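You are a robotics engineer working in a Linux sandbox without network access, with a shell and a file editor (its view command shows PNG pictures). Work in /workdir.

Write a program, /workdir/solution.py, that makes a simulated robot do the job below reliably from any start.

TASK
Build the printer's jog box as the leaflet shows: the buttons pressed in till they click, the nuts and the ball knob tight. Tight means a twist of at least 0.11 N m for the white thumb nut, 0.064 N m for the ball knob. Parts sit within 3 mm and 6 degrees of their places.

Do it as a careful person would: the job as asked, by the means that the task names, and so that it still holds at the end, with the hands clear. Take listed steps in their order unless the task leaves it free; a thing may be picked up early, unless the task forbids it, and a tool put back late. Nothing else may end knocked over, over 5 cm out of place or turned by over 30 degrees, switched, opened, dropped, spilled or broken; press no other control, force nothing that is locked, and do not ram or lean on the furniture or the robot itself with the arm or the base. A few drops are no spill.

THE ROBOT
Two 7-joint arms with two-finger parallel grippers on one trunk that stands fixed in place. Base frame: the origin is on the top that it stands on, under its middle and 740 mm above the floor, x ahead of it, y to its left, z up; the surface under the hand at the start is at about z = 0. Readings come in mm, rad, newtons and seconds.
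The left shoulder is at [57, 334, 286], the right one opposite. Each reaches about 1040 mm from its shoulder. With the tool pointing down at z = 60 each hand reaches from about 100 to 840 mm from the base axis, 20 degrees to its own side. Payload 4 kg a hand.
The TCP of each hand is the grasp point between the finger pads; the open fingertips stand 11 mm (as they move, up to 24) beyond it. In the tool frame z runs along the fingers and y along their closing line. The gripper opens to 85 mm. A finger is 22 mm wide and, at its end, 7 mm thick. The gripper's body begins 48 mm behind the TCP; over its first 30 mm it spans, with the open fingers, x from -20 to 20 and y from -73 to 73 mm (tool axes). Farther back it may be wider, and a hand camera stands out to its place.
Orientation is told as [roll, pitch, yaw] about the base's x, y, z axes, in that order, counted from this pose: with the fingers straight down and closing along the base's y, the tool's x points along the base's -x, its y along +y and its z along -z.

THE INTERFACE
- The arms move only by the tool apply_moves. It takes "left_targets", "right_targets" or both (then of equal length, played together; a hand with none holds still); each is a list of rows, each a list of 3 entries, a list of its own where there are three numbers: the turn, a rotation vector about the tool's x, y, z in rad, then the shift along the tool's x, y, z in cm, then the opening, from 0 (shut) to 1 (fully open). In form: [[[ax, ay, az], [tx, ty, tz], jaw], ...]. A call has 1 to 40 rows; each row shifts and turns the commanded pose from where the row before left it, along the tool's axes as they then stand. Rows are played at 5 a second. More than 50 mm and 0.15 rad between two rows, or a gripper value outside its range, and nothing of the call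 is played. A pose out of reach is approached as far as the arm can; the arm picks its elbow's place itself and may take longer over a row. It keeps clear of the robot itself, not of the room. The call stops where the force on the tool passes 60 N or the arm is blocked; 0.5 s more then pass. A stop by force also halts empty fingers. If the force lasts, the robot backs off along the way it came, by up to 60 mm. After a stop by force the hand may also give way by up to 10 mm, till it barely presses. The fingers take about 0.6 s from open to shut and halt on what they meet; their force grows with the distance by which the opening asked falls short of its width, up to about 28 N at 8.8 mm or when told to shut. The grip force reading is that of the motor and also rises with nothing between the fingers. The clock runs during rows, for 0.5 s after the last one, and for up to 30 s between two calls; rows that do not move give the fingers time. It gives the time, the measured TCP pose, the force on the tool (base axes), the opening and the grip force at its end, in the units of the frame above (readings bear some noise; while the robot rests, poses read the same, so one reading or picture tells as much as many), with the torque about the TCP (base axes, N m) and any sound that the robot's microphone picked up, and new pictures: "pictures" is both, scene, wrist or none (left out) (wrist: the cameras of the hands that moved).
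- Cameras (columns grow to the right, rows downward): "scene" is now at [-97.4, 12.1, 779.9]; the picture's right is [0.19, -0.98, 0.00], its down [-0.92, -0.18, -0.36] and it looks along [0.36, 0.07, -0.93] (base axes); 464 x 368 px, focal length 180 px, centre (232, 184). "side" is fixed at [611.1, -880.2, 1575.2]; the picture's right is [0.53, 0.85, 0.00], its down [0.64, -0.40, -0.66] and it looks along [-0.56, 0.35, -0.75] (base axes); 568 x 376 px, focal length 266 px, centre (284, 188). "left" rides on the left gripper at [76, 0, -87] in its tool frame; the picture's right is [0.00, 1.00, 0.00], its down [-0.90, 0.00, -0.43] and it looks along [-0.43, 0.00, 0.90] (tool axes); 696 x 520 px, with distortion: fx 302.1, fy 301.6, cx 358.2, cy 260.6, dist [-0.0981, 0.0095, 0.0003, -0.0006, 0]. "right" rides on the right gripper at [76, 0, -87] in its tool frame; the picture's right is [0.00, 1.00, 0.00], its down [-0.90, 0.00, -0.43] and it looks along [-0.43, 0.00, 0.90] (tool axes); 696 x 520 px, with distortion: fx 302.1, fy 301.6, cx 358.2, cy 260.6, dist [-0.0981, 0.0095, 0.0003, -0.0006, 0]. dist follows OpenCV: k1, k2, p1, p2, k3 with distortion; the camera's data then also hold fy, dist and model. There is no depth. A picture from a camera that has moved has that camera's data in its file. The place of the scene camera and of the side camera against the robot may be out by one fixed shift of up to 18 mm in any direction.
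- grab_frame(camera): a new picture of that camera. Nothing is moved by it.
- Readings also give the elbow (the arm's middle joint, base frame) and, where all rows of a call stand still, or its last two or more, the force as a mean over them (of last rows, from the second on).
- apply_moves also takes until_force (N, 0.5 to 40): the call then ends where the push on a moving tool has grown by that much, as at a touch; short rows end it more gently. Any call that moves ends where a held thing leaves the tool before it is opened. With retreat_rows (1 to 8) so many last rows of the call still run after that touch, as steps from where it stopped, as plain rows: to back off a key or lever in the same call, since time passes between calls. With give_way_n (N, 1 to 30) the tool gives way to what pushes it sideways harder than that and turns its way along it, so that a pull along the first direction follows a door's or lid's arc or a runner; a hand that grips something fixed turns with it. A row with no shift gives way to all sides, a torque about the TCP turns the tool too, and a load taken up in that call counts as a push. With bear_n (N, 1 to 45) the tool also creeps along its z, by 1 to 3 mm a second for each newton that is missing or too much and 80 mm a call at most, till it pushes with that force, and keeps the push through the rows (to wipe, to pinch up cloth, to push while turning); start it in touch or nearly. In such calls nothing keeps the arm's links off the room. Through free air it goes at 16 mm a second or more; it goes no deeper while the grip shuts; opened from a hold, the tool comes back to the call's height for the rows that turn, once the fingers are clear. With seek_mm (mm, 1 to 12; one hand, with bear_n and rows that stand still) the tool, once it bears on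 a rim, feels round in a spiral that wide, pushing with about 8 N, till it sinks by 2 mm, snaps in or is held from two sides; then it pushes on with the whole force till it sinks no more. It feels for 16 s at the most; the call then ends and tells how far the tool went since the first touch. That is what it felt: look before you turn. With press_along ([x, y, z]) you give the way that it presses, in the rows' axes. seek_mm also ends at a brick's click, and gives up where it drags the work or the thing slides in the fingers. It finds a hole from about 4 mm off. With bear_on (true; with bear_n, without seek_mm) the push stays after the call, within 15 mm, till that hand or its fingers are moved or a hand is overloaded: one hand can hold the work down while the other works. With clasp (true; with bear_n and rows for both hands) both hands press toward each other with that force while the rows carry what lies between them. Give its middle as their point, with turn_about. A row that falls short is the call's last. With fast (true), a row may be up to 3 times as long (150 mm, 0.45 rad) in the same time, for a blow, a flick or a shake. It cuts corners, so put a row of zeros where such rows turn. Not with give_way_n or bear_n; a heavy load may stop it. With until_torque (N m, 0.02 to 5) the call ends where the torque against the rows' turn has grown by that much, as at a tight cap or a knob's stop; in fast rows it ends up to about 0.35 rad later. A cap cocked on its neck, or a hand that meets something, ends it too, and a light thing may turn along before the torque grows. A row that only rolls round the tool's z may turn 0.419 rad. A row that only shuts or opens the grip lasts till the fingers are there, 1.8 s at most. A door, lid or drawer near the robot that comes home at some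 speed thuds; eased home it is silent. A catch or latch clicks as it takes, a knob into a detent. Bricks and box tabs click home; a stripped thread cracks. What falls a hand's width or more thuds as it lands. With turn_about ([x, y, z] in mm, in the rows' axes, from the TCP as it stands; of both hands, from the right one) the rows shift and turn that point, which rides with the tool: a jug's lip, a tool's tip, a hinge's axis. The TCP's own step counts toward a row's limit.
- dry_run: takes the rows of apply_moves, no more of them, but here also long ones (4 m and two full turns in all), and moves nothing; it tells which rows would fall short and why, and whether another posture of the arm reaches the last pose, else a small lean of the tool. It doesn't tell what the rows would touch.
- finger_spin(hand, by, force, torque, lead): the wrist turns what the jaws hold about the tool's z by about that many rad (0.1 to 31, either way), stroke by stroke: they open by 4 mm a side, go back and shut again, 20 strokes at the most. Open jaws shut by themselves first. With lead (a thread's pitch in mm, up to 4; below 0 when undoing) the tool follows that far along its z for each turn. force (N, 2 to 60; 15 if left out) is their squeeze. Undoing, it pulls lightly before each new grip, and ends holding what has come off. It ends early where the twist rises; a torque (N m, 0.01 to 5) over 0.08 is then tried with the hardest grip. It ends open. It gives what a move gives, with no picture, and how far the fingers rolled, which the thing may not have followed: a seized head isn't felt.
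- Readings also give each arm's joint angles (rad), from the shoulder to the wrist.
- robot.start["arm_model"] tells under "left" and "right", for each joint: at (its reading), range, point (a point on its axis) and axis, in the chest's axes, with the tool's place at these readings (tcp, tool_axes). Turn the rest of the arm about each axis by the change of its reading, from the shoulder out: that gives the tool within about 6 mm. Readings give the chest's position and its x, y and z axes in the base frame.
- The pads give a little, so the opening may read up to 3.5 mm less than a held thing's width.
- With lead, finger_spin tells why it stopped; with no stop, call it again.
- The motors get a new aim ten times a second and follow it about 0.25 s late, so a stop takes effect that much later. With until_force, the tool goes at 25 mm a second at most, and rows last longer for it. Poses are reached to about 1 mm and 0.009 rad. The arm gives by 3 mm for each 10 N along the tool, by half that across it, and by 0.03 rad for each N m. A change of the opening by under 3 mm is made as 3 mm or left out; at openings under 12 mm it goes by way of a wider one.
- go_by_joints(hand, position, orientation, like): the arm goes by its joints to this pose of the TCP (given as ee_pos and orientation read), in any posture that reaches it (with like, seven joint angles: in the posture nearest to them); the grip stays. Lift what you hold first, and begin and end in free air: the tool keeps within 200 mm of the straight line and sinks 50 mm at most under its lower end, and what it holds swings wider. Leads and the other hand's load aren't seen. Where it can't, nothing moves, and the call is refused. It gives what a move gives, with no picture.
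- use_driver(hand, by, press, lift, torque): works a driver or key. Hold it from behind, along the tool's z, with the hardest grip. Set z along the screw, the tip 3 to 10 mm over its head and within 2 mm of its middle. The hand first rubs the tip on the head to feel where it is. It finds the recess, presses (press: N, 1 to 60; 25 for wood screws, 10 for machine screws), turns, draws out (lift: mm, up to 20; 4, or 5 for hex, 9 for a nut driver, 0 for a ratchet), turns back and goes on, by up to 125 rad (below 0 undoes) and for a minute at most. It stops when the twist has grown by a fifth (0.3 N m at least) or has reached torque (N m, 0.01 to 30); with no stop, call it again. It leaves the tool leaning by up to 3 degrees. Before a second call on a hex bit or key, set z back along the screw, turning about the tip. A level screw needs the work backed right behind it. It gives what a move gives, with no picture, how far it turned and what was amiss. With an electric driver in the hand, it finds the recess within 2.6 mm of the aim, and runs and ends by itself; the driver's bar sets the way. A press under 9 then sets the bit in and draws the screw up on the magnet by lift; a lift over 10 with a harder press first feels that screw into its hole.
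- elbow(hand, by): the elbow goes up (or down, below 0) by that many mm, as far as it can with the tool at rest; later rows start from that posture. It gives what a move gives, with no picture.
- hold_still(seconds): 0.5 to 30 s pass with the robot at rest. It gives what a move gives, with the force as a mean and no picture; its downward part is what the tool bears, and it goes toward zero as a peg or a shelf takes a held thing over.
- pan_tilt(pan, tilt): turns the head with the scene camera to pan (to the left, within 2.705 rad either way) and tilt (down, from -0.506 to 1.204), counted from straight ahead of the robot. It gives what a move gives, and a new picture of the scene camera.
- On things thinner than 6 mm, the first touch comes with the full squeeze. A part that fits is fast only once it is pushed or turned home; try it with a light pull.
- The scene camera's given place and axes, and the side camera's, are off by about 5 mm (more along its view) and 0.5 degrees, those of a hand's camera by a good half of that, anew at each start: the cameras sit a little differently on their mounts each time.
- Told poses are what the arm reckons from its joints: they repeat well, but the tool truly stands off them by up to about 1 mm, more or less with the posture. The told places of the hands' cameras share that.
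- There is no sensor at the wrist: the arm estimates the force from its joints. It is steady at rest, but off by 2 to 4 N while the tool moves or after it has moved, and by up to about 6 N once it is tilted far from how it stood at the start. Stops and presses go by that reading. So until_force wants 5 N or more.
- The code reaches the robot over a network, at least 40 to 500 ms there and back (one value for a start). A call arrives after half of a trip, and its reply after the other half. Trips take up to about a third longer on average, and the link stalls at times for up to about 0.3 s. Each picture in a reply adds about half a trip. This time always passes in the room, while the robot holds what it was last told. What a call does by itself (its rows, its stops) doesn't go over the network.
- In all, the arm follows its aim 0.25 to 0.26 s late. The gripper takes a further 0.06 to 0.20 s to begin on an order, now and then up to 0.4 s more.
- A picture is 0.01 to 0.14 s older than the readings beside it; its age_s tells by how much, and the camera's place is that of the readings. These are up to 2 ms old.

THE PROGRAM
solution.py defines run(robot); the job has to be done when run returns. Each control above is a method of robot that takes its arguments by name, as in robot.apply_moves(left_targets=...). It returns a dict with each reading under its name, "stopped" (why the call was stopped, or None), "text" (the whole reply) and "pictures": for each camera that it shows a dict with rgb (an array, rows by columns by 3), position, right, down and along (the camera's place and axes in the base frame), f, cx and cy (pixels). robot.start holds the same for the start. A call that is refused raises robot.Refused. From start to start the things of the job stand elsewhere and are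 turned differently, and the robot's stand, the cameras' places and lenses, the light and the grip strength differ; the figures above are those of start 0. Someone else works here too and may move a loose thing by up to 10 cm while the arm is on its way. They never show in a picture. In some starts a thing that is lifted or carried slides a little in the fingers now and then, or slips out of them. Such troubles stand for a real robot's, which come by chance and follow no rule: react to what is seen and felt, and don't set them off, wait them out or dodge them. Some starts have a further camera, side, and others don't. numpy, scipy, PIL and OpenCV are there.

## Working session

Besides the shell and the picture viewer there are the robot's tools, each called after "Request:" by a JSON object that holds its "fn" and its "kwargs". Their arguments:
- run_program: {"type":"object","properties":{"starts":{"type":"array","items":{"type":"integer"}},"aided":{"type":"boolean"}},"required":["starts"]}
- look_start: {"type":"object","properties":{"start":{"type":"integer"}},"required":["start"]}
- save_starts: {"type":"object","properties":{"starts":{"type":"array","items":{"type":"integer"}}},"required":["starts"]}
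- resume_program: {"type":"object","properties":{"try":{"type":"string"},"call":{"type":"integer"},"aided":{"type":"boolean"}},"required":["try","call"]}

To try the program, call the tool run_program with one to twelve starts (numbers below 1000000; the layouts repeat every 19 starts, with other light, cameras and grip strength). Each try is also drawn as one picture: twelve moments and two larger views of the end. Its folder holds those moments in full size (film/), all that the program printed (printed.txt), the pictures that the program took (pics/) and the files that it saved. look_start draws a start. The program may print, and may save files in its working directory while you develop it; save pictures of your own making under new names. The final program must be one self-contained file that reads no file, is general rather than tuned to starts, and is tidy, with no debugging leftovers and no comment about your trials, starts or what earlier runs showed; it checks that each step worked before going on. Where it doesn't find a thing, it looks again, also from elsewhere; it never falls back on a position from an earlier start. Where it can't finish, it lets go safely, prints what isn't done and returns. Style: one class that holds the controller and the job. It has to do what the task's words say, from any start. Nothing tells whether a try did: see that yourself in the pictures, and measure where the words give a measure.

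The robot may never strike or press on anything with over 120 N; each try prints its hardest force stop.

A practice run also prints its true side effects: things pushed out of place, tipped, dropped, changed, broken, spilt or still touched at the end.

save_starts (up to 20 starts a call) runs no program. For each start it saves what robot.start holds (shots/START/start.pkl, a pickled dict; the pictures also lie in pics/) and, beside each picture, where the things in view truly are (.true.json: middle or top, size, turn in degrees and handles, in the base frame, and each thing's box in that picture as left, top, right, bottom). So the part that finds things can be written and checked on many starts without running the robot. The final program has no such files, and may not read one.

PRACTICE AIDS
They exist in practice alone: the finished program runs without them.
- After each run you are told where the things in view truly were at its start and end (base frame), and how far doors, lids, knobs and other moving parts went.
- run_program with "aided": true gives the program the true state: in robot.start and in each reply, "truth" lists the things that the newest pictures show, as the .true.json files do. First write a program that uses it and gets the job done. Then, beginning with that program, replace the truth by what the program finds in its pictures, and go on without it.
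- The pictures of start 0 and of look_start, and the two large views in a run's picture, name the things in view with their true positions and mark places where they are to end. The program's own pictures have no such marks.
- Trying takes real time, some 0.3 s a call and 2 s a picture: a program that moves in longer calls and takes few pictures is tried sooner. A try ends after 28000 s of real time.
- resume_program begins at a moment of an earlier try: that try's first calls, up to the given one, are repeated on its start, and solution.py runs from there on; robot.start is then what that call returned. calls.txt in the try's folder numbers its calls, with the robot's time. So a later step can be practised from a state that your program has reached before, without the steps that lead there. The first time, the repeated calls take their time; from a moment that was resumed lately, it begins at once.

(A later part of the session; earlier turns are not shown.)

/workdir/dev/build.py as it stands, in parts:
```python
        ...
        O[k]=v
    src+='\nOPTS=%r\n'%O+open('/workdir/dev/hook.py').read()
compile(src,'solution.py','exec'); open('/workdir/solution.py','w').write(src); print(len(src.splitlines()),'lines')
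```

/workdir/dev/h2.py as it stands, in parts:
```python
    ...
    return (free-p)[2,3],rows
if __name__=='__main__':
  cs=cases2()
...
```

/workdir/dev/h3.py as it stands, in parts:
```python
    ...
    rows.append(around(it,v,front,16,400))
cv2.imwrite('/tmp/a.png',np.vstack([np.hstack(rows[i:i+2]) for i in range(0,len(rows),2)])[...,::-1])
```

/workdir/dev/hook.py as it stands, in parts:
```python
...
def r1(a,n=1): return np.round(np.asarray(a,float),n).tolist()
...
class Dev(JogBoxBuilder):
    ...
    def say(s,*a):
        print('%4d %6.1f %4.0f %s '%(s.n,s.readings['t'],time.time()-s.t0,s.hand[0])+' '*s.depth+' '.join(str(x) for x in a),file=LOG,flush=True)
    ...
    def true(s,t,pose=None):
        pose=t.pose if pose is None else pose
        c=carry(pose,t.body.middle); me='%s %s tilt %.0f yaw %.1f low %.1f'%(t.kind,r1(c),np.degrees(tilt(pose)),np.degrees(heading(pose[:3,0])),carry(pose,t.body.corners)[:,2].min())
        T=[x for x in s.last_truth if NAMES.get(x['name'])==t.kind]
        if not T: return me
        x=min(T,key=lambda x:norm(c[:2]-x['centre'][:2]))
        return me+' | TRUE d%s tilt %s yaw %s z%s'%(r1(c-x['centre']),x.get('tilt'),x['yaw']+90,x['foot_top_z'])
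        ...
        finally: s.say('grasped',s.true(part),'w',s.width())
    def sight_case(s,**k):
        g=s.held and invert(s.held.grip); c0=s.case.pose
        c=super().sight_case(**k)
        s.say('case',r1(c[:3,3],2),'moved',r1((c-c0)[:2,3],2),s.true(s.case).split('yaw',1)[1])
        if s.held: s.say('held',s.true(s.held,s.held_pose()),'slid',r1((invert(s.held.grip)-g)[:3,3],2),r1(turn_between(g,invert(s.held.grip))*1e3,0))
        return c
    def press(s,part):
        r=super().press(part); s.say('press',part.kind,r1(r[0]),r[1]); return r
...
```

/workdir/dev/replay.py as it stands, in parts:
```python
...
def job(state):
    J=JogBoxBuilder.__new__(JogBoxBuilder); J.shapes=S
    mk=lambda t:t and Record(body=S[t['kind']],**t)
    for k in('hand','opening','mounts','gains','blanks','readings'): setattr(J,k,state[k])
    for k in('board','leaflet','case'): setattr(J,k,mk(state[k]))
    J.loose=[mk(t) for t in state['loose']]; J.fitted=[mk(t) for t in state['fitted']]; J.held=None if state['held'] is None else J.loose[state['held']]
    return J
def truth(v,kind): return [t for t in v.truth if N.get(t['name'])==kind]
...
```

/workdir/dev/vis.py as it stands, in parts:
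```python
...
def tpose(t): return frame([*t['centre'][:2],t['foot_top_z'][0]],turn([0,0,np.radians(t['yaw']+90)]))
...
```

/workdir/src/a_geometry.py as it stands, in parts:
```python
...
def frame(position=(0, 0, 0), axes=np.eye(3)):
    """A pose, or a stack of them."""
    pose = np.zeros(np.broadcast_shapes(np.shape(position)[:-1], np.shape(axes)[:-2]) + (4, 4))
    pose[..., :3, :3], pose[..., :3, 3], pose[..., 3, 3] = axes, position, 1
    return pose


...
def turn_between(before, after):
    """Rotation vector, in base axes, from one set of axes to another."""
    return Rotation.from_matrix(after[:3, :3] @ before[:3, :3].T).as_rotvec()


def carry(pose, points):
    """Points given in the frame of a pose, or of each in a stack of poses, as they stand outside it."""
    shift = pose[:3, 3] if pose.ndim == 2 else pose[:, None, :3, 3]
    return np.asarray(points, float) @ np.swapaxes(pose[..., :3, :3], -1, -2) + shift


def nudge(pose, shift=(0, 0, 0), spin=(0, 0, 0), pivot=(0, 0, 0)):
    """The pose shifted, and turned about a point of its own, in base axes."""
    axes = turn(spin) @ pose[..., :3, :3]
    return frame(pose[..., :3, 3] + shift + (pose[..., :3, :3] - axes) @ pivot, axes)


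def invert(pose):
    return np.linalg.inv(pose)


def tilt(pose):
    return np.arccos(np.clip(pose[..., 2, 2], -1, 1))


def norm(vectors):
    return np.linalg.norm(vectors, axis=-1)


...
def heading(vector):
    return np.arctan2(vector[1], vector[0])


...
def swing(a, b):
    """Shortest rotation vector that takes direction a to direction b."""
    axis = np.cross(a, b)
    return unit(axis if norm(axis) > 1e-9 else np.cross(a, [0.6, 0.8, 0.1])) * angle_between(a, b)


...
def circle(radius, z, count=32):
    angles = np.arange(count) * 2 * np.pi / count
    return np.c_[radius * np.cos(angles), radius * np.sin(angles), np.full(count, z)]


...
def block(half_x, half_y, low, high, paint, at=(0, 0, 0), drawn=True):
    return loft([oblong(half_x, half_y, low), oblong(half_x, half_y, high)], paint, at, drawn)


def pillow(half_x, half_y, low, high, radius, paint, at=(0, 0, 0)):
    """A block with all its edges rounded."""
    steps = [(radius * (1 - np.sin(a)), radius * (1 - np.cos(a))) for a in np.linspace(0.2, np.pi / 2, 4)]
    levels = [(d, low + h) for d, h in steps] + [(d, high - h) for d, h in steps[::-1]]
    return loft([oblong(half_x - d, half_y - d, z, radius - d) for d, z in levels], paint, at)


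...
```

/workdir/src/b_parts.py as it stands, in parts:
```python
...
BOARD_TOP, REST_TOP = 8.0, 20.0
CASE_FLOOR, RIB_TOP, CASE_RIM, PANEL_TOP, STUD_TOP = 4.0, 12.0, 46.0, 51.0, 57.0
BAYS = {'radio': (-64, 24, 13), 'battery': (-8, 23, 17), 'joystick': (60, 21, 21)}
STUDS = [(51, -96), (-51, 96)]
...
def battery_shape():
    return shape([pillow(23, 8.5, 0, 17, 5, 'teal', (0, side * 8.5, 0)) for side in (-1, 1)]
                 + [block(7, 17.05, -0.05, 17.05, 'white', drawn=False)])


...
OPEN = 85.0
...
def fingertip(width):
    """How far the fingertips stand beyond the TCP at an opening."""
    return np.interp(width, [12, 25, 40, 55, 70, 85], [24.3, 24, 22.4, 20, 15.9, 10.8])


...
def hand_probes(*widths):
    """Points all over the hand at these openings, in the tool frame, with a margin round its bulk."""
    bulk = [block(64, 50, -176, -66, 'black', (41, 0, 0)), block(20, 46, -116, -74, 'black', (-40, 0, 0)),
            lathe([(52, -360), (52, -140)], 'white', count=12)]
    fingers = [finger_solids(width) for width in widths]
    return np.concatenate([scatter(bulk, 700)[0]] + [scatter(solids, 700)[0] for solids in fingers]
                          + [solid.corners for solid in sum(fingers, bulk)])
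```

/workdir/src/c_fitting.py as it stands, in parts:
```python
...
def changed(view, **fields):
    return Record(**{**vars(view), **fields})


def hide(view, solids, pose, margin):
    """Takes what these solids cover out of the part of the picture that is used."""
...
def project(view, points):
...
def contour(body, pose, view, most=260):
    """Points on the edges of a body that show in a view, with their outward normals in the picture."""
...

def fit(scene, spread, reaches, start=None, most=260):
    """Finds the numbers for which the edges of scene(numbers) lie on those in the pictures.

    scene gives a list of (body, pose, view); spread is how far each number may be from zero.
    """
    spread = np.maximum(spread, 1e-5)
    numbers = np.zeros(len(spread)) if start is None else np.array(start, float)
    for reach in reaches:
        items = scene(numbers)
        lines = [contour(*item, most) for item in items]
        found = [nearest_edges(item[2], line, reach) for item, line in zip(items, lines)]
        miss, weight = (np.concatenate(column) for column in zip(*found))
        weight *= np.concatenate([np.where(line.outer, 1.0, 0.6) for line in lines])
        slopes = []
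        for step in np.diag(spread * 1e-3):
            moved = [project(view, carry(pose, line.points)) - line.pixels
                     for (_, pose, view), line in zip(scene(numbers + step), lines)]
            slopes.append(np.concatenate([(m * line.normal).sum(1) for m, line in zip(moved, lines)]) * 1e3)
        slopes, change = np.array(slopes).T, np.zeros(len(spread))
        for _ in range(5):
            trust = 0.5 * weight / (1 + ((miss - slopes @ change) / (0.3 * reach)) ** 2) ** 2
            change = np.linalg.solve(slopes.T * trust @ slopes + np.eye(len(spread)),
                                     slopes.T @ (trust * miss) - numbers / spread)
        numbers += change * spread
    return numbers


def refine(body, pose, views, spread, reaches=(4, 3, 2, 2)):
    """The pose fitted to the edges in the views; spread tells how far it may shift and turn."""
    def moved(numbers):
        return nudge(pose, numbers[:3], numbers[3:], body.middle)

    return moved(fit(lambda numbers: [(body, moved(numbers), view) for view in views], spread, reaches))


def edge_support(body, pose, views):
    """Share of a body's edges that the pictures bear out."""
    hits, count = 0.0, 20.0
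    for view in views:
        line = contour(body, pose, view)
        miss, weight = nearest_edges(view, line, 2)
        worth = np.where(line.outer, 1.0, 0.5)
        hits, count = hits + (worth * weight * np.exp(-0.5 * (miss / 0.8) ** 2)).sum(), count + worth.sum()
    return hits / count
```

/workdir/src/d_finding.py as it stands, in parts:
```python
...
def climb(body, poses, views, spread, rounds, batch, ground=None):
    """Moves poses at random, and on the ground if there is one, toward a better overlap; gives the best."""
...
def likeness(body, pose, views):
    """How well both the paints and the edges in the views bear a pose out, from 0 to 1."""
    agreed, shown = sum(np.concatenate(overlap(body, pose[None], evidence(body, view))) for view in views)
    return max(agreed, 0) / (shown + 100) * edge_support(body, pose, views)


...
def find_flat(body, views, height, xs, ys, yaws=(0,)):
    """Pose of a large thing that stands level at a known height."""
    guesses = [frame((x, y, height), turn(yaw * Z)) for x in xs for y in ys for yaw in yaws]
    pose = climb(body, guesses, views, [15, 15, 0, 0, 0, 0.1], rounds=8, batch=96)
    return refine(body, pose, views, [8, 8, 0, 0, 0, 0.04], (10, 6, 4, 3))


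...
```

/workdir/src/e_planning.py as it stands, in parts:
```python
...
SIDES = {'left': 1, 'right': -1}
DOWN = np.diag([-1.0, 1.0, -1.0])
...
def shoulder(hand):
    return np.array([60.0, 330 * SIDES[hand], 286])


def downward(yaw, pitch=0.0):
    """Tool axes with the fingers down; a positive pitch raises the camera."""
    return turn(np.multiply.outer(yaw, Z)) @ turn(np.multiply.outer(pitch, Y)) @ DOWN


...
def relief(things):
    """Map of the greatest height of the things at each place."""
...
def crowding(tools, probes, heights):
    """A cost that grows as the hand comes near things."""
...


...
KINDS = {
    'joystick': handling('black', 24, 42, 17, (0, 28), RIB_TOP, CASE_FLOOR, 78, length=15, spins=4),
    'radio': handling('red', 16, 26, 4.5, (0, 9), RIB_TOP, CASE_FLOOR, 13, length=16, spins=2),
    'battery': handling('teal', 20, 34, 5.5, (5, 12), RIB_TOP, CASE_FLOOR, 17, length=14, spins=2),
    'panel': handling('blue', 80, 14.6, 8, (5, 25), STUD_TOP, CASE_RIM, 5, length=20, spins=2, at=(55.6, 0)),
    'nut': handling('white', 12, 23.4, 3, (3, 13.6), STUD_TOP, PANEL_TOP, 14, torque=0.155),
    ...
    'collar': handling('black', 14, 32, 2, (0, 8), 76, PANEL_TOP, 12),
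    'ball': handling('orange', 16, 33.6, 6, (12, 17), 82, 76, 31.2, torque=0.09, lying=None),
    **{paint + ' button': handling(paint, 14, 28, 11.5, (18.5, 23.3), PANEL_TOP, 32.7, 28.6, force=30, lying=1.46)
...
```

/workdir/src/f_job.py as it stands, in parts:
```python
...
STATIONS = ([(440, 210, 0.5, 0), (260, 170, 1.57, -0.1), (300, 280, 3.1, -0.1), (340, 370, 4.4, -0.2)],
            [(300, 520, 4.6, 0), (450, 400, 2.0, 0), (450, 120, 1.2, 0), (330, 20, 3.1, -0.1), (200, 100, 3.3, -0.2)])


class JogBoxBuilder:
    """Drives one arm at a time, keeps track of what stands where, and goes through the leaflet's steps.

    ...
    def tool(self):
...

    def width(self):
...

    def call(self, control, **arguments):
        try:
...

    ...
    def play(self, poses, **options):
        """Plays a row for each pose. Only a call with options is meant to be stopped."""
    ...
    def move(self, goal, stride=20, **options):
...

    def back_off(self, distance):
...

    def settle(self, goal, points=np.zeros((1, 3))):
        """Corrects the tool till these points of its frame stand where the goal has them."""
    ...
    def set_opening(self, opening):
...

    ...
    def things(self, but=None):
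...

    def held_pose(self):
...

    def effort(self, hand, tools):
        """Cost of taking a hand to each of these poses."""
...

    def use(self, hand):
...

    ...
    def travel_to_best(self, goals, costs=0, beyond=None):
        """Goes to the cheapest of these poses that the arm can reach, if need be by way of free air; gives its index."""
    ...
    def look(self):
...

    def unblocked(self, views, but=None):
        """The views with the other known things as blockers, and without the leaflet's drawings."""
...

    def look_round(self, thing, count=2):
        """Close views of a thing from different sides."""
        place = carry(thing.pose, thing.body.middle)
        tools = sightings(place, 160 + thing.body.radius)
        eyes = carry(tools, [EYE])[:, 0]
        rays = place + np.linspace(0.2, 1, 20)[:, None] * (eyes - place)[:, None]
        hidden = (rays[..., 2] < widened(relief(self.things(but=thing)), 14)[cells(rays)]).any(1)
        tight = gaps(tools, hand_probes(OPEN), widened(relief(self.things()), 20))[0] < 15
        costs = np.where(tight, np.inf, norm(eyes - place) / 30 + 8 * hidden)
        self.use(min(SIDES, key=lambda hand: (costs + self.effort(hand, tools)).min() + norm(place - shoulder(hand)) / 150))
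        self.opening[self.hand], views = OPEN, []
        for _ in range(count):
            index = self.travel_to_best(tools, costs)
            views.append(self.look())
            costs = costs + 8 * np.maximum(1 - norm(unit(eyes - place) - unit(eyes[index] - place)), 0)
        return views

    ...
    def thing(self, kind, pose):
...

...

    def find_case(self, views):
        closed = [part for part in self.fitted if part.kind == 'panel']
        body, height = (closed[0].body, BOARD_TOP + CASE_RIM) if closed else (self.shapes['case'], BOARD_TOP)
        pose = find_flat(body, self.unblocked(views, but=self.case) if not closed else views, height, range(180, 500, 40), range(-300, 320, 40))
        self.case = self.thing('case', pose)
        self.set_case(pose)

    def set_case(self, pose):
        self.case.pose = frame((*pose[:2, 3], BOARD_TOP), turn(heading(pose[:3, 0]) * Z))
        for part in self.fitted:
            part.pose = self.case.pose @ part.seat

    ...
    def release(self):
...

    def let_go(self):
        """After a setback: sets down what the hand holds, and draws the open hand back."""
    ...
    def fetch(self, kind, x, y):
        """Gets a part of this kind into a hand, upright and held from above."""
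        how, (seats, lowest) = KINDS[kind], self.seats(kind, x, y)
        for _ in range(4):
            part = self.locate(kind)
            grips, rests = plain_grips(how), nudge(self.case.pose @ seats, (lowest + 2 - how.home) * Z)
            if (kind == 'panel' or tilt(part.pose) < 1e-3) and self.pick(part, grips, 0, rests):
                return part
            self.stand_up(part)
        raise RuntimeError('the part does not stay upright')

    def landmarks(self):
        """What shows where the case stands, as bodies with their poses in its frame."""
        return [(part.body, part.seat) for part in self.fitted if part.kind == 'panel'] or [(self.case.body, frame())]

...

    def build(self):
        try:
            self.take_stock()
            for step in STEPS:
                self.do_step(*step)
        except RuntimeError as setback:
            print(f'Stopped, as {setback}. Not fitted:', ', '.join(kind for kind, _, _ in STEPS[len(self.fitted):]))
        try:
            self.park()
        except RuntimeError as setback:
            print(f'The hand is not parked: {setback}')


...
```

```bash
cd /workdir && python - <<'E'
p='src/f_job.py'; s=open(p).read()
a=s.index("    def landmarks(self):"); b=s.index("    def build(self):")
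new='''    def sight_part(self, view):
        """Finds how the held part sits in the fingers, in which it may have slid down."""
        part, level = self.held, view.tool @ frame(axes=DOWN)
        views, start = [changed(view, pose=invert(level) @ view.pose, blockers=[])], invert(level) @ self.held_pose()
        tipping, turning = (0.02, 0.02) if part.kind == 'panel' else (0.004, 0.025 * bool(KINDS[part.kind].length))
        trials = [refine(part.body, nudge(start, -slide * Z), views, [1.5, 0.5, give, tipping, 0.015, turning], (7, 5, 3, 2, 2))
                  for slide, give in ((0, 0.15), (0, 2), (4, 2), (8, 2), (12, 2))]
        scores = [likeness(part.body, pose, views) for pose in trials]
        pose = trials[0] if scores[0] > 0.85 * max(scores) else trials[np.argmax(scores)]
        if tilt(pose) < 0.04 and part.kind != 'panel':
            pose = nudge(pose, spin=swing(pose[:3, 2], Z))
        part.grip = invert(level @ pose) @ view.tool
        if tilt(pose) > 0.2:
            raise RuntimeError('the part has turned in the fingers')

    def sight_case(self, view, slack):
        """Finds the case, by its panel once that is on; gives its pose as this arm has it, or None if it has been moved."""
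        view.blockers = [(other.body, self.held_pose() if other is self.held else other.pose) for other in self.fitted + self.loose]
        body, seat = self.landmark()
        pose = refine(body, self.case.pose @ seat, [view], [slack, slack, 1, 0.003, 0.003, slack / 150], (10, 7, 5, 3, 2, 2), 400)
        if edge_support(body, pose, [view]) < 0.25:
            return None
        case = pose @ invert(seat)
        self.set_case(case)
        return nudge(self.case.pose, (case - self.case.pose)[2, 3] * Z)

    def sight_shaft(self, view, case):
        """Where the joystick's shaft stands in the case's frame; it has some play in its bay."""
        joystick = next(part for part in self.fitted if part.kind == 'joystick')
        return (invert(case) @ refine(joystick.body, case @ joystick.seat, [view], [0.7, 0.7, 0, 0, 0, 0]))[:2, 3]

    def approach(self, part, x, y):
        """Takes the held part high over its seat, looking at both on the way; gives the seat and the case's pose."""
        how = KINDS[part.kind]
        for _ in range(3):
            seats, lowest = self.seats(part.kind, x, y)
            tools = nudge(self.case.pose @ seats, (lowest + 2 - how.home) * Z) @ part.grip
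            costs = crowding(tools, hand_probes(how.width + 8), relief(self.things()))
            aside = 90 * self.case.pose[:3, 0] if part.kind == 'panel' else 35 * tools[:, :3, 0]
            seat = seats[self.travel_to_best(nudge(tools, (SHAFT_TOP + 12 - lowest) * Z - aside), costs, beyond=tools)]
            view = self.look()
            self.sight_part(view)
            case = self.sight_case(view, 4)
            if case is not None:
                if part.kind in ('collar', 'ball'):
                    seat[:2, 3] = self.sight_shaft(view, case)
                self.move(nudge(case @ seat, (SHAFT_TOP + 12 - how.home) * Z) @ part.grip)
                return seat, case
            self.find_case()
        raise RuntimeError('the case was not made out')

    def enter(self, part, seat, case):
        """Lowers the held part into its seat as far as the fingers can; where it catches, tries a little aside."""
        how, lowest = KINDS[part.kind], self.seats(part.kind, 0, 0)[1]
        feet = [(*stud, 0) for stud in STUDS] if part.kind == 'panel' else [(0, 0, 0)]

        def over(height, miss=np.zeros(6)):
            return nudge(case @ seat, self.tool()[:3, :3] @ miss[:3] + (height - how.home) * Z, miss[3:]) @ part.grip

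        def height():
            return (invert(case) @ self.held_pose())[2, 3]

        self.move(over(how.entry + 14), 10, until_force=10)
        for x, y, spin in PECKS:
            self.move(over(how.entry + 5), 4)
            view = self.look()
            self.sight_part(view)
            case = case if part.kind == 'panel' else self.sight_case(view, 1)
            if case is None:
                return False
            goal = over(how.entry + 3, np.array([x, y, 0, 0, 0, spin * (part.kind in BAYS)]) * (not how.torque))
            self.settle(goal, carry(invert(part.grip), feet))
            self.lower(height() + 3 - (how.entry - 2 if how.torque else lowest), stride=max(1.2, (how.entry - lowest) / 8))
            if how.torque and norm((self.held_pose() - case @ seat)[:2, 3]) < 0.7 and abs(height() - how.entry + 1) < 2.5:
                return True
            if not how.torque and (x, y, spin) == PECKS[-1] and height() > how.entry - 2:
                self.play([self.tool()] * 2, bear_n=10, seek_mm=3)
            if not how.torque and height() < (how.entry + lowest) / 2:
                return True
        self.move(nudge(self.tool(), 10 * Z))
        return False

    def insert(self, part, x, y):
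        """Brings the held part into its seat, and lets go unless it is to be screwed."""
        for _ in range(2):
            seat, case = self.approach(part, x, y)
            if self.enter(part, seat, case):
                self.loose, part.seat = [other for other in self.loose if other is not part], seat
                self.fitted.append(part)
                if not KINDS[part.kind].torque:
                    self.release()
                self.held = None
                return self.set_case(self.case.pose)
        raise RuntimeError('the part does not go in')

    def screw(self, part):
        """With the fingers round a nut or the ball: turns it till it is tight."""
        how, turned = KINDS[part.kind], 0.0
        for _ in range(7):
            self.readings = self.call('finger_spin', hand=self.hand, by=31, force=15, torque=how.torque, lead=1)
            self.opening[self.hand] = self.width()
            turned += abs(self.readings['fingers rolled'])
            case = self.sight_case(self.look(), 3)
            if 'torque asked for' in self.readings['text']:
                return
            if case is not None:
                height = max(how.entry - 1 - turned / (2 * np.pi), how.home) + how.tips + fingertip(how.width)
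                axes = downward(heading(-self.tool()[:3, 0]))
                self.settle(frame(carry(case, (*part.seat[:2, 3], height)), axes), np.array([20 * Z]))
        raise RuntimeError('it does not get tight')

    def press(self, part):
        """Presses on a fitted part with the fingertips; gives how far it stands proud of its seat, and whether it clicked."""
        how = KINDS[part.kind]
        opening = 15 if part.kind == 'collar' else 0
        spot = carry(part.pose, (0, 0, how.top + fingertip(opening)))
        self.move(nudge(self.tool(), max(spot[2] + 14 - self.tool()[2, 3], 0) * Z))
        self.set_opening(opening)
        self.move(frame(spot + 14 * Z, downward(heading(-self.tool()[:3, 0]))))
        self.lower(self.tool()[2, 3] - spot[2] + 3 + 0.4 * how.force, how.force, stride=2)
        proud, clicked = self.tool()[2, 3] - spot[2], 'heard' in self.readings['text']
        self.move(nudge(self.tool(), 25 * Z))
        return proud, clicked

    def fasten(self, part):
        """Screws or presses a part home, and checks by touch that it is."""
        how = KINDS[part.kind]
        if part.kind == 'panel':
            return self.back_off(35)
        if how.torque:
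            self.screw(part)
        for _ in range(2):
            proud, clicked = self.press(part)
            if abs(proud) < 2 and (clicked or how.force < 20):
                return
        if not -2 < proud < 0.8:
            raise RuntimeError(f'it stands {proud:.1f} mm off its seat')

    def do_step(self, kind, x, y):
        done = len(self.fitted)
        for _ in range(6):
            try:
                part = self.fetch(kind, x, y)
                self.insert(part, x, y)
                return self.fasten(part)
            except RuntimeError as setback:
                print(f'{kind}: {setback}')
                self.loose, self.fitted = self.loose + self.fitted[done:], self.fitted[:done]
                self.let_go()
        raise RuntimeError(f'the {kind} could not be fitted')

'''
s=s[:a]+new+s[b:]
a=s.index("    def find_case(self, views):"); b=s.index("    def set_case(self, pose):")
s=s[:a]+'''    def landmark(self):
        """The body that shows where the case stands, and its pose in the case's frame."""
        return next(((part.body, part.seat) for part in self.fitted if part.kind == 'panel'), (self.shapes['case'], frame()))

    def find_case(self, views=None):
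        """Searches the table for the case, in these views or in new ones."""
        body, seat = self.landmark()
        views = self.unblocked(views or self.look_round(self.case, 3), but=self.case)
        for view in views:
            view.blockers = [blocker for blocker in view.blockers if blocker[0] is self.leaflet.body]
        pose = find_flat(body, views, BOARD_TOP + seat[2, 3], range(180, 500, 40), range(-300, 320, 40))
        self.case = self.thing('case', pose)
        self.set_case(pose)

'''+s[b:]
s=s.replace('''        for view in views:
            hide(view, self.leaflet.body.solids, self.leaflet.pose, 0)
        return views
''','''        for view in views:
            hide(view, self.leaflet.body.solids, self.leaflet.pose, 0)
            if self.held:
                hide(view, self.held.body.solids, view.tool @ invert(self.held.grip), 4)
        return views
''')
s=s.replace('''        self.use(min(SIDES, key=lambda hand: (costs + self.effort(hand, tools)).min() + norm(place - shoulder(hand)) / 150))
        self.opening[self.hand], views = OPEN, []
''','''        if not self.held:
            self.use(min(SIDES, key=lambda hand: (costs + self.effort(hand, tools)).min() + norm(place - shoulder(hand)) / 150))
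            self.opening[self.hand] = OPEN
        views = []
''')
s=s.replace('''(200, 100, 3.3, -0.2)])
''','''(200, 100, 3.3, -0.2)])
# Where a part that catches is tried next: along the pads, along the closing line, and turned.
PECKS = [(0, 0, 0), (0.7, 0, 0), (-0.7, 0, 0), (0, 0.7, 0), (0, -0.7, 0), (1.2, 0.3, 0.012), (-1.2, -0.3, -0.012),
         (0.4, -0.4, -0.02), (-0.4, 0.4, 0.02)]
''')
s=s.replace("        for _ in range(5):\n            tool = self.tool()","        for _ in range(4):\n            tool = self.tool()")
open(p,'w').write(s)
p='src/b_parts.py'; s=open(p).read()
s=s.replace("CASE_FLOOR, RIB_TOP, CASE_RIM, PANEL_TOP, STUD_TOP = 4.0, 12.0, 46.0, 51.0, 57.0","CASE_FLOOR, RIB_TOP, CASE_RIM, PANEL_TOP, STUD_TOP, SHAFT_TOP = 4.0, 12.0, 46.0, 51.0, 57.0, 82.0")
open(p,'w').write(s)
p='src/e_planning.py'; s=open(p).read()
s=s.replace("(12, 17), 82, 76,","(12, 17), SHAFT_TOP, 76,")
open(p,'w').write(s)
p='src/c_fitting.py'; s=open(p).read()
s=s.replace("def refine(body, pose, views, spread, reaches=(4, 3, 2, 2)):","def refine(body, pose, views, spread, reaches=(4, 3, 2, 2), most=260):")
s=s.replace("for view in views], spread, reaches))","for view in views], spread, reaches, most))")
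s=s.replace("def fit(scene, spread, reaches, start=None, most=260):","def fit(scene, spread, reaches, most=260):")
s=s.replace("numbers = np.zeros(len(spread)) if start is None else np.array(start, float)","numbers = np.zeros(len(spread))")
open(p,'w').write(s)
p='dev/hook.py'; s=open(p).read()
a=s.index("    def sight_case(s,**k):"); b=s.index("    def press(s,part):")
s=s[:a]+'''    def sight_part(s,view):
        g=invert(s.held.grip); super().sight_part(view)
        s.say('held',s.true(s.held,s.held_pose()),'slid',r1((invert(s.held.grip)-g)[:3,3],2),r1(turn_between(g,invert(s.held.grip))*1e3,0),'like %.2f'%likeness(s.held.body,s.held_pose(),[changed(view,blockers=[])]))
    def sight_case(s,view,slack):
        c0=s.case.pose; c=super().sight_case(view,slack); b,seat=s.landmark()
        if c is None: s.say('case LOST',s.true(s.case))
        else: s.say('case',r1(c[:3,3],2),'moved',r1((c-c0)[:2,3],2),s.true(s.case).split('yaw',1)[1],'sup %.2f'%edge_support(b,c@seat,[view]))
        return c
    def sight_shaft(s,view,case):
        r=super().sight_shaft(view,case); s.say('shaft',r1(r,2)); return r
    def enter(s,part,seat,case):
        s.pecks=0; s.aim=(part,seat); ok=super().enter(part,seat,case); s.say('ENTER',part.kind,ok,'pecks',s.pecks); s.aim=None; return ok
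    def lower(s,*a,**k):
        r=super().lower(*a,**k)
        if getattr(s,'aim',None):
            s.pecks+=1; d=invert(s.case.pose@s.aim[1])@s.held_pose(); e=s.tool()[:3,:3].T@(s.held_pose()-s.case.pose@s.aim[1])[:3,3]
            s.say('peck',s.pecks,'tool xy',r1(e[:2],2),'yaw',r1(heading(d[:3,0])*1e3,0),'over entry',r1(d[2,3]+s.aim[1][2,3]-KINDS[s.aim[0].kind].entry))
        return r
'''+s[b:]
open(p,'w').write(s)
E
cat > dev/h1.py <<'E'
from replay import *
def sight(run,n,slack=2):
    v=view(run,n); J=job(v.state); g=J.held and invert(J.held.grip); items=[]; txt=''
    if J.held:
        J.sight_part(v); g2=invert(J.held.grip); p=J.held_pose(); t=truth(v,J.held.kind)
        t=t and min(t,key=lambda t:norm(p[:2,3]-t['centre'][:2]))
        txt+='%s slid %s %s like %.2f'%(J.held.kind,np.round((g2-g)[:3,3],2),np.round(turn_between(g,g2)*1e3),likeness(J.held.body,p,[changed(v,blockers=[])]))
        if t: txt+=' d%s yaw %.1f/%s tilt %.1f/%s'%(np.round(carry(p,J.held.body.middle)-t['centre'],1),np.degrees(heading(p[:3,0])),t['yaw']+90,np.degrees(tilt(p)),t['tilt'])
    c=J.sight_case(v,slack); b,seat=J.landmark(); cc=J.case.pose if c is None else c
    t=truth(v,'case'); txt+=' | case %s sup %.2f'%('LOST' if c is None else np.round(c[:2,3]-t[0]['centre'][:2],1) if t else '?',edge_support(b,cc@seat,[v]))
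    items=[(b,cc@seat,v)]+([(J.held.body,p,v)] if J.held else [])
    return J,v,c,items,txt
def around(items,v,pose,half,size=480):
    P=project(v,carry(pose,np.array([[half,half,0],[-half,half,0],[half,-half,0],[-half,-half,0]]))); c=P.mean(0); k=size/(P.max(0)-P.min(0)).max()
    M=np.array([[-k,0,size/2+k*c[0]],[0,-k,size/2+k*c[1]]]); im=cv2.warpAffine((255*(v.rgb/255)**0.75).astype(np.uint8),M,(size,size),flags=cv2.INTER_CUBIC); raw=im.copy()
    for i,it in enumerate(items):
        l=contour(*it,most=1500 if i==0 else 300)
        for p in l.pixels:
            q=M@[*p,1]
            if abs(q).max()<2000: cv2.circle(im,(int(q[0]*16),int(q[1]*16)),12,(0,255,0) if i==0 else (255,0,255),-1,cv2.LINE_AA,4)
    return np.hstack([raw,im])
if __name__=='__main__':
    rows=[]
    for a in sys.argv[1:]:
        run,ns=a.split(':')
        for n in ns.split(','):
            t0=time.time(); J,v,c,it,txt=sight(run,int(n)); print(run,n,txt,'%.1fs'%(time.time()-t0))
            rows.append(around(it,v,it[-1][1],35 if J.held and J.held.kind!='panel' else 110,400))
    if len(rows)%2: rows.append(rows[0]*0)
    cv2.imwrite('/tmp/a.png',np.vstack([np.hstack(rows[i:i+2]) for i in range(0,len(rows),2)])[...,::-1])
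E
cd dev; for r in 010_start0 010_start2 010_start15 010_start17; do echo $r:$(grep -E " (held|SETBACK.*case is not)" ../runs/$r/log.txt | awk '{print $1}' | head -13 | paste -sd,); done > /tmp/l.txt; cat /tmp/l.txt; rm -f /tmp/a.png; python h1.py $(cat /tmp/l.txt) 2>&1 | sed 's/010_start//' | cut -c1-190
```

```text
010_start0:97,128,162,165,197,206,232,258,267,291,300,322,331
010_start2:90,93,97,147,154,159,164,191,194,203,211,238,266
010_start15:98,158,187,190,199,208,237
010_start17:99,128,165,169,204,213,239
0 97 radio slid [ 0.5  -0.06 -0.01] [ 0. -0.  1.] like 0.40 d[1.3 0.9 0.8] yaw 179.9/0.0 tilt 0.3/0 | case [0.7 0.6] sup 0.57 0.4s
0 128 battery slid [0.34 0.25 0.  ] [ 0. -0.  2.] like 0.10 d[-0.2 -0.3 -0.1] yaw 0.3/180.0 tilt 0.1/0 | case [-0.  -0.4] sup 0.53 0.3s
0 162 joystick slid [-0.85  0.19  0.  ] [ 0. -0. -2.] like 0.51 d[ 0.2 -0.6 -0.1] yaw 90.2/180.0 tilt 0.3/0 | case [ 0.2 -0.3] sup 0.38 0.3s
0 165 joystick slid [ 0.96 -0.09  0.  ] [-1. 10. -2.] like 0.47 d[-0.1 -0.4  0.2] yaw 90.1/180.0 tilt 0.7/1 | case [-0.1 -0.2] sup 0.37 0.3s
0 197 panel slid [0.15 0.67 7.92] [-24. -20.   2.] like 0.51 d[-0.7  0.1 -1.4] yaw -0.3/0.0 tilt 1.9/2 | case LOST sup 0.16 0.3s
0 206 panel slid [1.9  0.77 9.46] [11.  6.  1.] like 0.58 d[-0.   0.1 -0.1] yaw 0.5/1.0 tilt 0.7/2 | case LOST sup 0.04 0.3s
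0 232 panel slid [ 0.02  1.02 -0.54] [ 2. -3. -1.] like 0.64 d[-0.2  0.5 -0.8] yaw 0.4/0.0 tilt 0.1/0 | case LOST sup 0.19 0.3s
0 258 panel slid [0.31 0.79 0.02] [-27.   9.   3.] like 0.51 d[-0.6  0.  -0.1] yaw 0.2/0.0 tilt 1.4/0 | case LOST sup 0.17 0.2s
0 267 panel slid [-0.49 -0.06  0.06] [-4. -1.  0.] like 0.63 d[-0.2  0.3  0.3] yaw 0.3/0.0 tilt 0.5/1 | case LOST sup 0.00 0.2s
0 291 panel slid [-0.37  0.54  0.01] [-15.   1.   3.] like 0.51 d[-0.8 -0.1 -1. ] yaw 0.1/0.0 tilt 1.0/0 | case LOST sup 0.19 0.3s
0 300 panel slid [-0.18  0.55  0.04] [-5.  2.  0.] like 0.67 d[-0.2  0.5  0.2] yaw 0.2/0.0 tilt 0.6/0 | case LOST sup 0.00 0.2s
0 322 panel slid [-0.29  0.6   0.01] [-20.   3.   1.] like 0.50 d[-0.9 -0.2 -0.6] yaw 0.4/1.0 tilt 1.1/0 | case LOST sup 0.19 0.3s
0 331 panel slid [0.26 0.16 0.01] [ 1. -3.  2.] like 0.70 d[ 0.4  0.6 -0.7] yaw 0.0/0.0 tilt 0.5/1 | case LOST sup 0.00 0.3s
2 90 radio slid [ 0.47 -0.3   0.01] [-0.  0.  5.] like 0.38 d[-0.   0.   1.1] yaw -0.2/180.0 tilt 0.3/1 | case [ 0.8 -0.2] sup 0.39 0.4s
2 93 radio slid [-0.13 -0.06  0.  ] [  0. -22.   7.] like 0.28 d[-0.1 -0.2  1.2] yaw -0.4/180.0 tilt 1.4/1 | case [0.9 0.2] sup 0.37 0.3s
2 97 radio slid [ 0.11 -0.92 -0.01] [  0. -31.   7.] like 0.27 d[-0.1 -0.5  1.3] yaw -0.3/180.0 tilt 1.7/2 | case [ 0.9 -0.1] sup 0.38 0.3s
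2 147 battery slid [ 0.38 -0.19  0.01] [ 0.  0. 17.] like 0.16 d[ 1.  -0.1 -0.3] yaw -1.1/180.0 tilt 0.4/0 | case [7.9 1.4] sup 0.26 0.3s
2 154 battery slid [ 0.1   0.11 -1.57] [-0. -6. -4.] like 0.14 d[ 0.1 -0.5 -0.3] yaw -0.3/179.0 tilt 0.3/1 | case [ 7.8 -0.2] sup 0.30 0.3s
2 159 battery slid [ 0.8  -0.18  0.03] [-0. 17. -8.] like 0.11 d[-0.  -0.6  0.2] yaw 0.1/180.0 tilt 0.9/1 | case [8.5 0.1] sup 0.27 0.3s
2 164 battery slid [ 0.7  -0.05  0.02] [ -1.   6. -10.] like 0.13 d[ 1.4 -0.3  0.5] yaw -1.0/178.0 tilt 1.0/1 | case [ 8.6 -0.5] sup 0.30 0.3s
2 191 battery slid [ 0.12 -0.21 -0.01] [ 0. -0. 16.] like 0.16 d[-0.  -0.2 -0.3] yaw -1.6/179.0 tilt 0.3/1 | case [ 8.8 -0.6] sup 0.31 0.3s
2 194 battery slid [ 0.09 -0.55  0.  ] [ 0.  2. 14.] like 0.14 d[ 0.4  0.4 -0.3] yaw -1.7/179.0 tilt 0.2/0 | case [ 8.4 -0.4] sup 0.32 0.3s
2 203 battery slid [-0.09 -0.51 -0.01] [ 1. -6.  5.] like 0.13 d[-0.   0.1 -0.3] yaw -1.5/179.0 tilt 0.5/1 | case [ 9.4 -0.3] sup 0.29 0.3s
2 211 battery slid [0.17 0.29 0.02] [ 1. -3.  2.] like 0.13 d[0.  0.7 0.5] yaw -0.8/180.0 tilt 0.1/0 | case LOST sup 0.07 0.3s
2 238 battery slid [ 0.2  -0.01  0.03] [ -0.   0. -15.] like 0.13 d[ 1.  -0.1  0.2] yaw -0.2/179.0 tilt 0.2/0 | case LOST sup 0.08 0.3s
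2 266 battery slid [ 0.23 -0.37 -0.01] [-0. -0. 17.] like 0.16 d[ 0.1  0.3 -0.9] yaw -2.2/178.0 tilt 0.2/0 | case LOST sup 0.07 0.3s
15 98 radio slid [-0.15 -0.24 -0.02] [ 0.  0. -4.] like 0.40 d[-0.6 -0.3  1. ] yaw 179.9/180.0 tilt 0.3/1 | case [-0.4  0.2] sup 0.60 0.3s
15 158 battery slid [-1.29  0.52  2.11] [ 0. -0.  2.] like 0.17 d[ 2.   0.3 -2. ] yaw 179.7/180.0 tilt 0.2/0 | case [0.3 1. ] sup 0.49 0.3s
15 187 joystick slid [-0.9   0.06  2.36] [ -0.   0. -25.] like 0.46 d[ 0.2 -0.6 -1.3] yaw -88.6/2.0 tilt 0.3/0 | case [-0.2  0.3] sup 0.32 0.3s
15 190 joystick slid [-0.78 -0.03  0.  ] [-0. 13.  1.] like 0.37 d[-0.6  0.2  0. ] yaw -90.0/1.0 tilt 1.0/0 | case [-0.5  0.3] sup 0.32 0.3s
15 199 joystick slid [ 0.58  0.41 -0.  ] [ -0.  -2. -12.] like 0.36 d[0.2 1.2 0.9] yaw -89.4/1.0 tilt 0.2/2 | case [-0.2  0.5] sup 0.33 0.3s
Traceback (most recent call last):
  File "/workdir/dev/h1.py", line 27, in <module>
    t0=time.time(); J,v,c,it,txt=sight(run,int(n)); print(run,n,txt,'%.1fs'%(time.time()-t0))
                                 ~~~~~^^^^^^^^^^^^
  File "/workdir/dev/h1.py", line 3, in sight
    v=view(run,n); J=job(v.state); g=J.held and invert(J.held.grip); items=[]; txt=''
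  File "/workdir/dev/replay.py", line 9, in view
    d=rec(run,n); base=sorted([f[:-5] for f in glob.glob(f'/workdir/runs/{run}/pics/*.json') if '/000_' not in f and '.true' not in f],key=lambda f:int(os.path.basename(f).split('_')[0]))[nu
  File "/workdir/dev/replay.py", line 5, in rec
    def rec(run,n): return pickle.load(open(f'/workdir/runs/{run}/v{n:04d}.pkl','rb'))
                                       ~~~~^^^^^^^^^^^^^^^^^^^^^^^^^^^^^^^^^^^^^^^^^^
FileNotFoundError: [Errno 2] No such file or directory: '/workdir/runs/15/v0208.pkl'
```

```bash
cd /workdir/dev; rm -f /tmp/a.png; python h1.py 010_start0:128,162 010_start15:158,187 010_start17:128,99 >/dev/null
```

```text
(no output)
```

View /tmp/a.png

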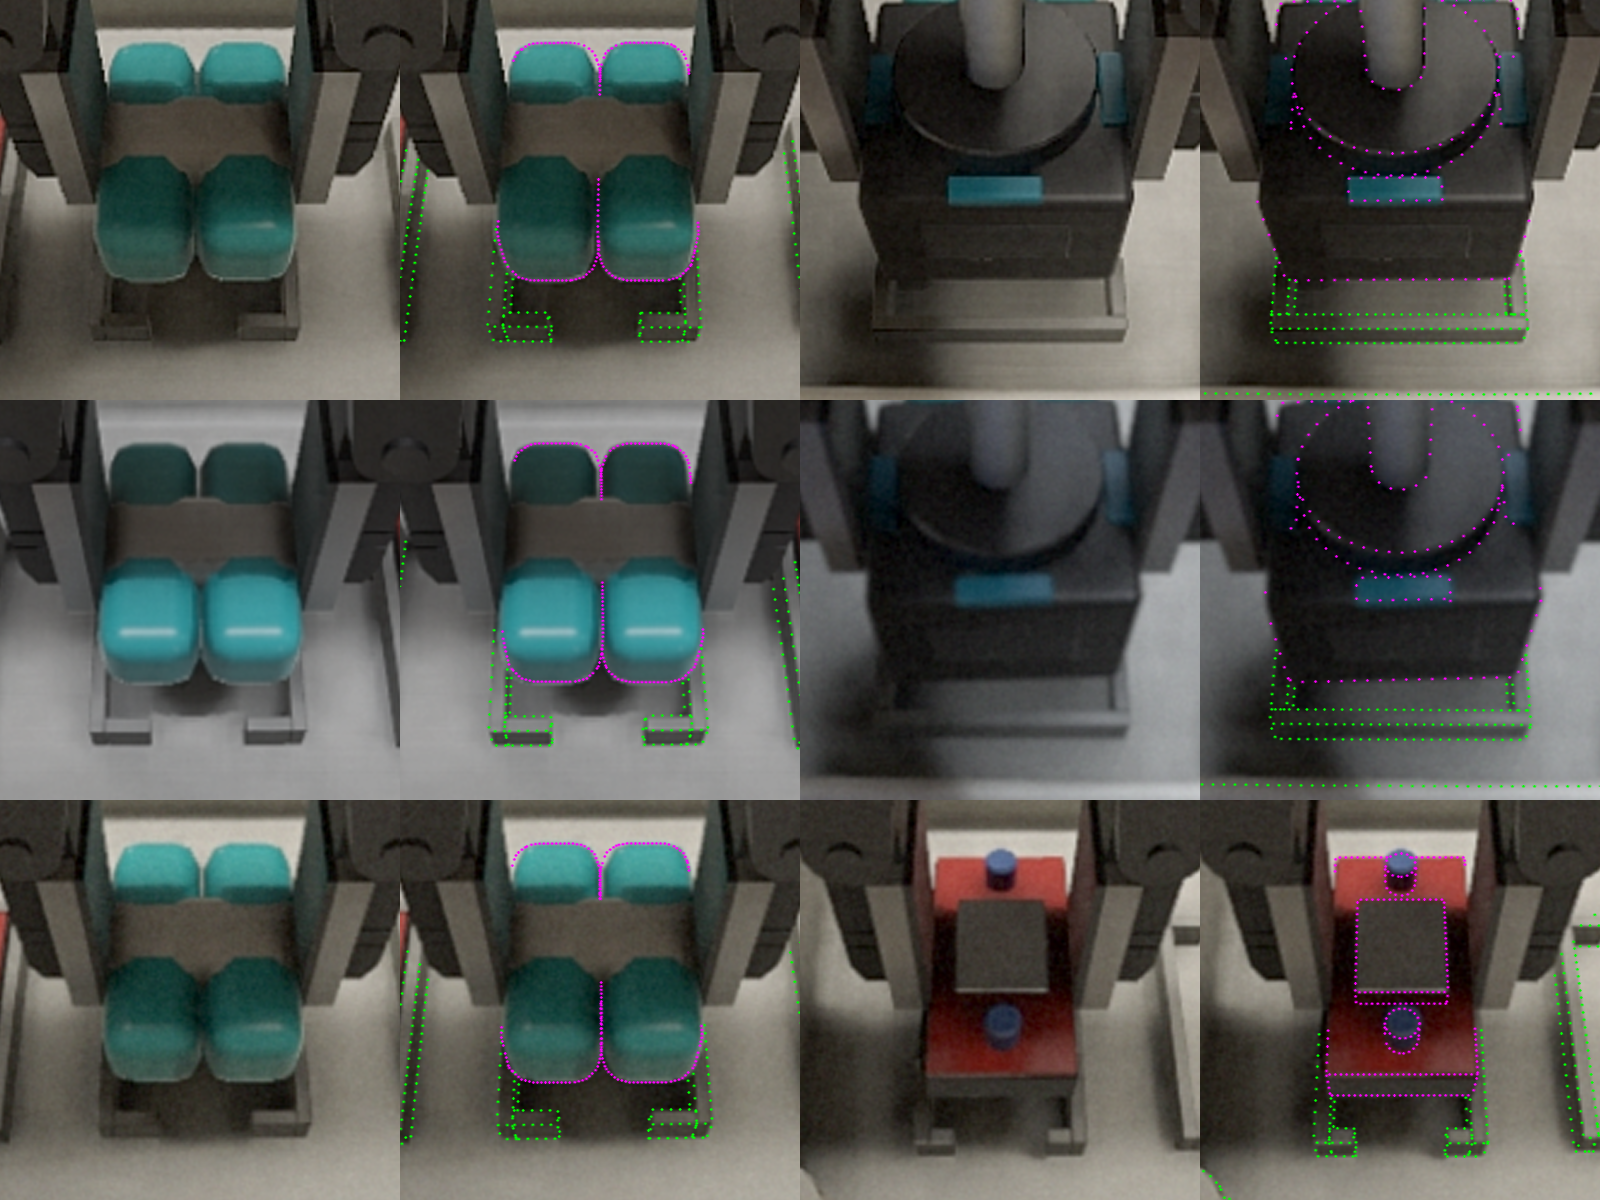

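```bash
cd /workdir && python - <<'E'
p='src/b_parts.py'; s=open(p).read()
s=s.replace("pillow(23, 8.5, 0, 17, 5, 'teal', (0, side * 8.5, 0))","pillow(22.9, 8.3, 0, 17, 5, 'teal', (0, side * 8.5, 0))").replace("block(7, 17.05, -0.05, 17.05, 'white', drawn=False)","block(8, 17, -0.05, 17.05, 'white', drawn=False)")
open(p,'w').write(s)
p='src/f_job.py'; s=open(p).read()
a=s.index("        tipping, turning = (0.02, 0.02)"); b=s.index("        if tilt(pose) < 0.04 and")
s=s[:a]+'''        spread = [1.5, 0.5, 0.15, 0.004, 0.015, 0.025 * bool(KINDS[part.kind].length)]
        spread = np.array([1.5, 1.5, 2, 0.02, 0.02, 0.02] if part.kind == 'panel' else spread)
        trials = [refine(part.body, nudge(start, -slide * Z), views, np.maximum(spread, 1.5 * bool(slide) * np.eye(6)[2]),
                         (7, 5, 3, 2, 2)) for slide in (0, 5, 9, 13)]
        trials = trials[:1] + [pose for pose in trials if (start - pose)[2, 3] > 3]
        pose = max(trials, key=lambda pose: edge_support(part.body, pose, views) * (1.15 if pose is trials[0] else 1))
'''+s[b:]
s=s.replace('''        pose = refine(body, self.case.pose @ seat, [view], [slack, slack, 1, 0.003, 0.003, slack / 150], (10, 7, 5, 3, 2, 2), 400)
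''','''        pose = self.case.pose @ seat
        if slack > 2:
            pose = climb(body, [pose] * 6, self.unblocked([view]), [slack, slack, 0, 0, 0, slack / 100], rounds=7, batch=96)
        pose = refine(body, pose, [view], [slack, slack, 1, 0.003, 0.003, slack / 150], (10, 7, 5, 3, 2, 2), 400)
''')
open(p,'w').write(s)
E
cat > dev/h4.py <<'E'
"""fake slides and case drifts on in-hand pictures"""
from replay import *
for a in sys.argv[1:]:
    run,ns=a.split(':')
    for n in ns.split(','):
        v=view(run,int(n)); out=[]; ref=None
        for d in (0,2,4,7,10,13):
            J=job(v.state)
            if ref is not None: J.held.grip=frame(-d*Z)@ref
            g=J.held.grip; J.sight_part(v)
            if ref is None: ref=J.held.grip; p0=J.held_pose(); out.append('first z %.1f'%(invert(ref)-invert(g))[2,3])
            else: e=(J.held_pose()-p0)[:3,3]; out.append('%4.1f/%4.1f'%(norm(e[:2]),e[2]))
        cs=[]
        if J.held.kind!='panel':
          t=truth(v,'case')[0]
          for sh in ((0,0),(8,0),(-6,8),(15,-12),(50,30)):
            J=job(v.state); J.case.pose=nudge(tpose(t),(*sh,0),0.03*Z); J.set_case(J.case.pose); c=J.sight_case(v,6)
            cs.append('  L ' if c is None else '%4.1f'%norm(c[:2,3]-t['centre'][:2]))
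        print(run[9:],n,J.held.kind[:5],*out,'| case',*cs)
E
cd dev; python h4.py 010_start0:97,128,162,165,258,267 010_start2:90,93,147,154,191 010_start15:98,158,187,190 010_start17:99,128,165
```

```text
0 97 radio first z -0.0  1.1/ 2.0  0.0/-0.0  0.2/-0.3  0.3/ 0.4  0.1/ 0.1 | case  0.9  0.9  0.9  2.7   L 
0 128 batte first z -0.0  1.4/ 2.0  0.4/ 0.3  0.8/ 1.0  0.6/ 0.8  0.6/ 0.6 | case  0.4  0.4   L   0.4   L 
0 162 joyst first z 0.0  1.0/ 2.0  0.1/-0.2  0.1/ 0.2  0.0/ 0.0  0.1/-0.1 | case  0.3  0.3  0.9  0.4   L 
0 165 joyst first z 0.0  1.1/ 2.0  0.5/-1.3  0.5/ 0.9  0.4/ 0.7  0.2/ 0.3 | case  0.3  0.4  0.3  0.4   L 
0 258 panel first z 0.1  0.0/ 0.1  0.1/ 0.1  0.0/ 0.1  0.0/-0.0  0.1/ 0.1 | case
0 267 panel first z 0.6  0.0/ 0.0  0.0/-0.0  0.0/ 0.0  0.0/-0.1  0.0/-0.0 | case
2 90 radio first z 0.0  0.7/-1.6  0.4/-1.2  0.6/-1.4  0.2/-0.8  0.3/-1.1 | case  0.9  0.9  0.9   L    L 
2 93 radio first z 0.0  0.5/ 2.0  0.9/-1.1  1.0/-1.4  0.3/-0.0  0.6/-0.6 | case   L   1.0  1.0   L    L 
2 147 batte first z -0.0  1.1/ 2.0  0.1/-0.1  0.2/-0.2  0.3/-0.4  0.1/ 0.1 | case  0.2  0.2  0.2  0.2   L 
2 154 batte first z -0.0  1.0/ 2.0  1.9/ 4.0  0.8/ 1.8  0.7/ 1.6  0.5/ 1.4 | case  0.3  0.3   L   0.3   L 
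2 191 batte first z -0.0  1.3/ 2.0  0.3/ 0.3  0.6/ 0.8  0.1/-0.1  0.9/ 1.2 | case  0.8  0.8  0.8  0.8   L 
15 98 radio first z -0.0  1.0/ 2.0  0.2/ 0.3  0.6/ 0.9  0.5/ 0.7  0.9/ 1.4 | case  7.5  7.6  7.6   L    L 
15 158 batte first z 0.0  1.6/-1.9  1.8/-2.2  1.9/-2.3  1.6/-1.9  1.3/-1.4 | case  1.0  1.0  1.0  1.0   L 
15 187 joyst first z 3.4  0.9/ 2.0  0.3/ 0.7  0.6/ 1.3  0.5/ 1.2  0.8/ 1.6 | case  0.4  0.4  0.4   L    L 
15 190 joyst first z 0.0  2.1/ 2.0  0.4/-0.5  0.6/-1.5  0.3/ 0.1  0.1/-0.1 | case  0.5  0.8   L    L    L 
17 99 radio first z -0.0  1.2/ 2.0  0.1/-0.0  0.5/ 0.7  0.4/ 0.5  0.8/ 1.1 | case  0.8  7.3  0.8  7.7   L 
17 128 batte first z -0.0  1.0/ 2.0  0.1/-0.1  0.2/-0.3  0.3/-0.5  0.0/ 0.1 | case  0.6  0.6  0.6   L    L 
17 165 joyst first z 0.0  0.6/-1.6  0.5/-1.0  0.6/-1.3  0.2/-0.1  0.3/-0.5 | case  0.5  0.5  0.6   L    L 
```

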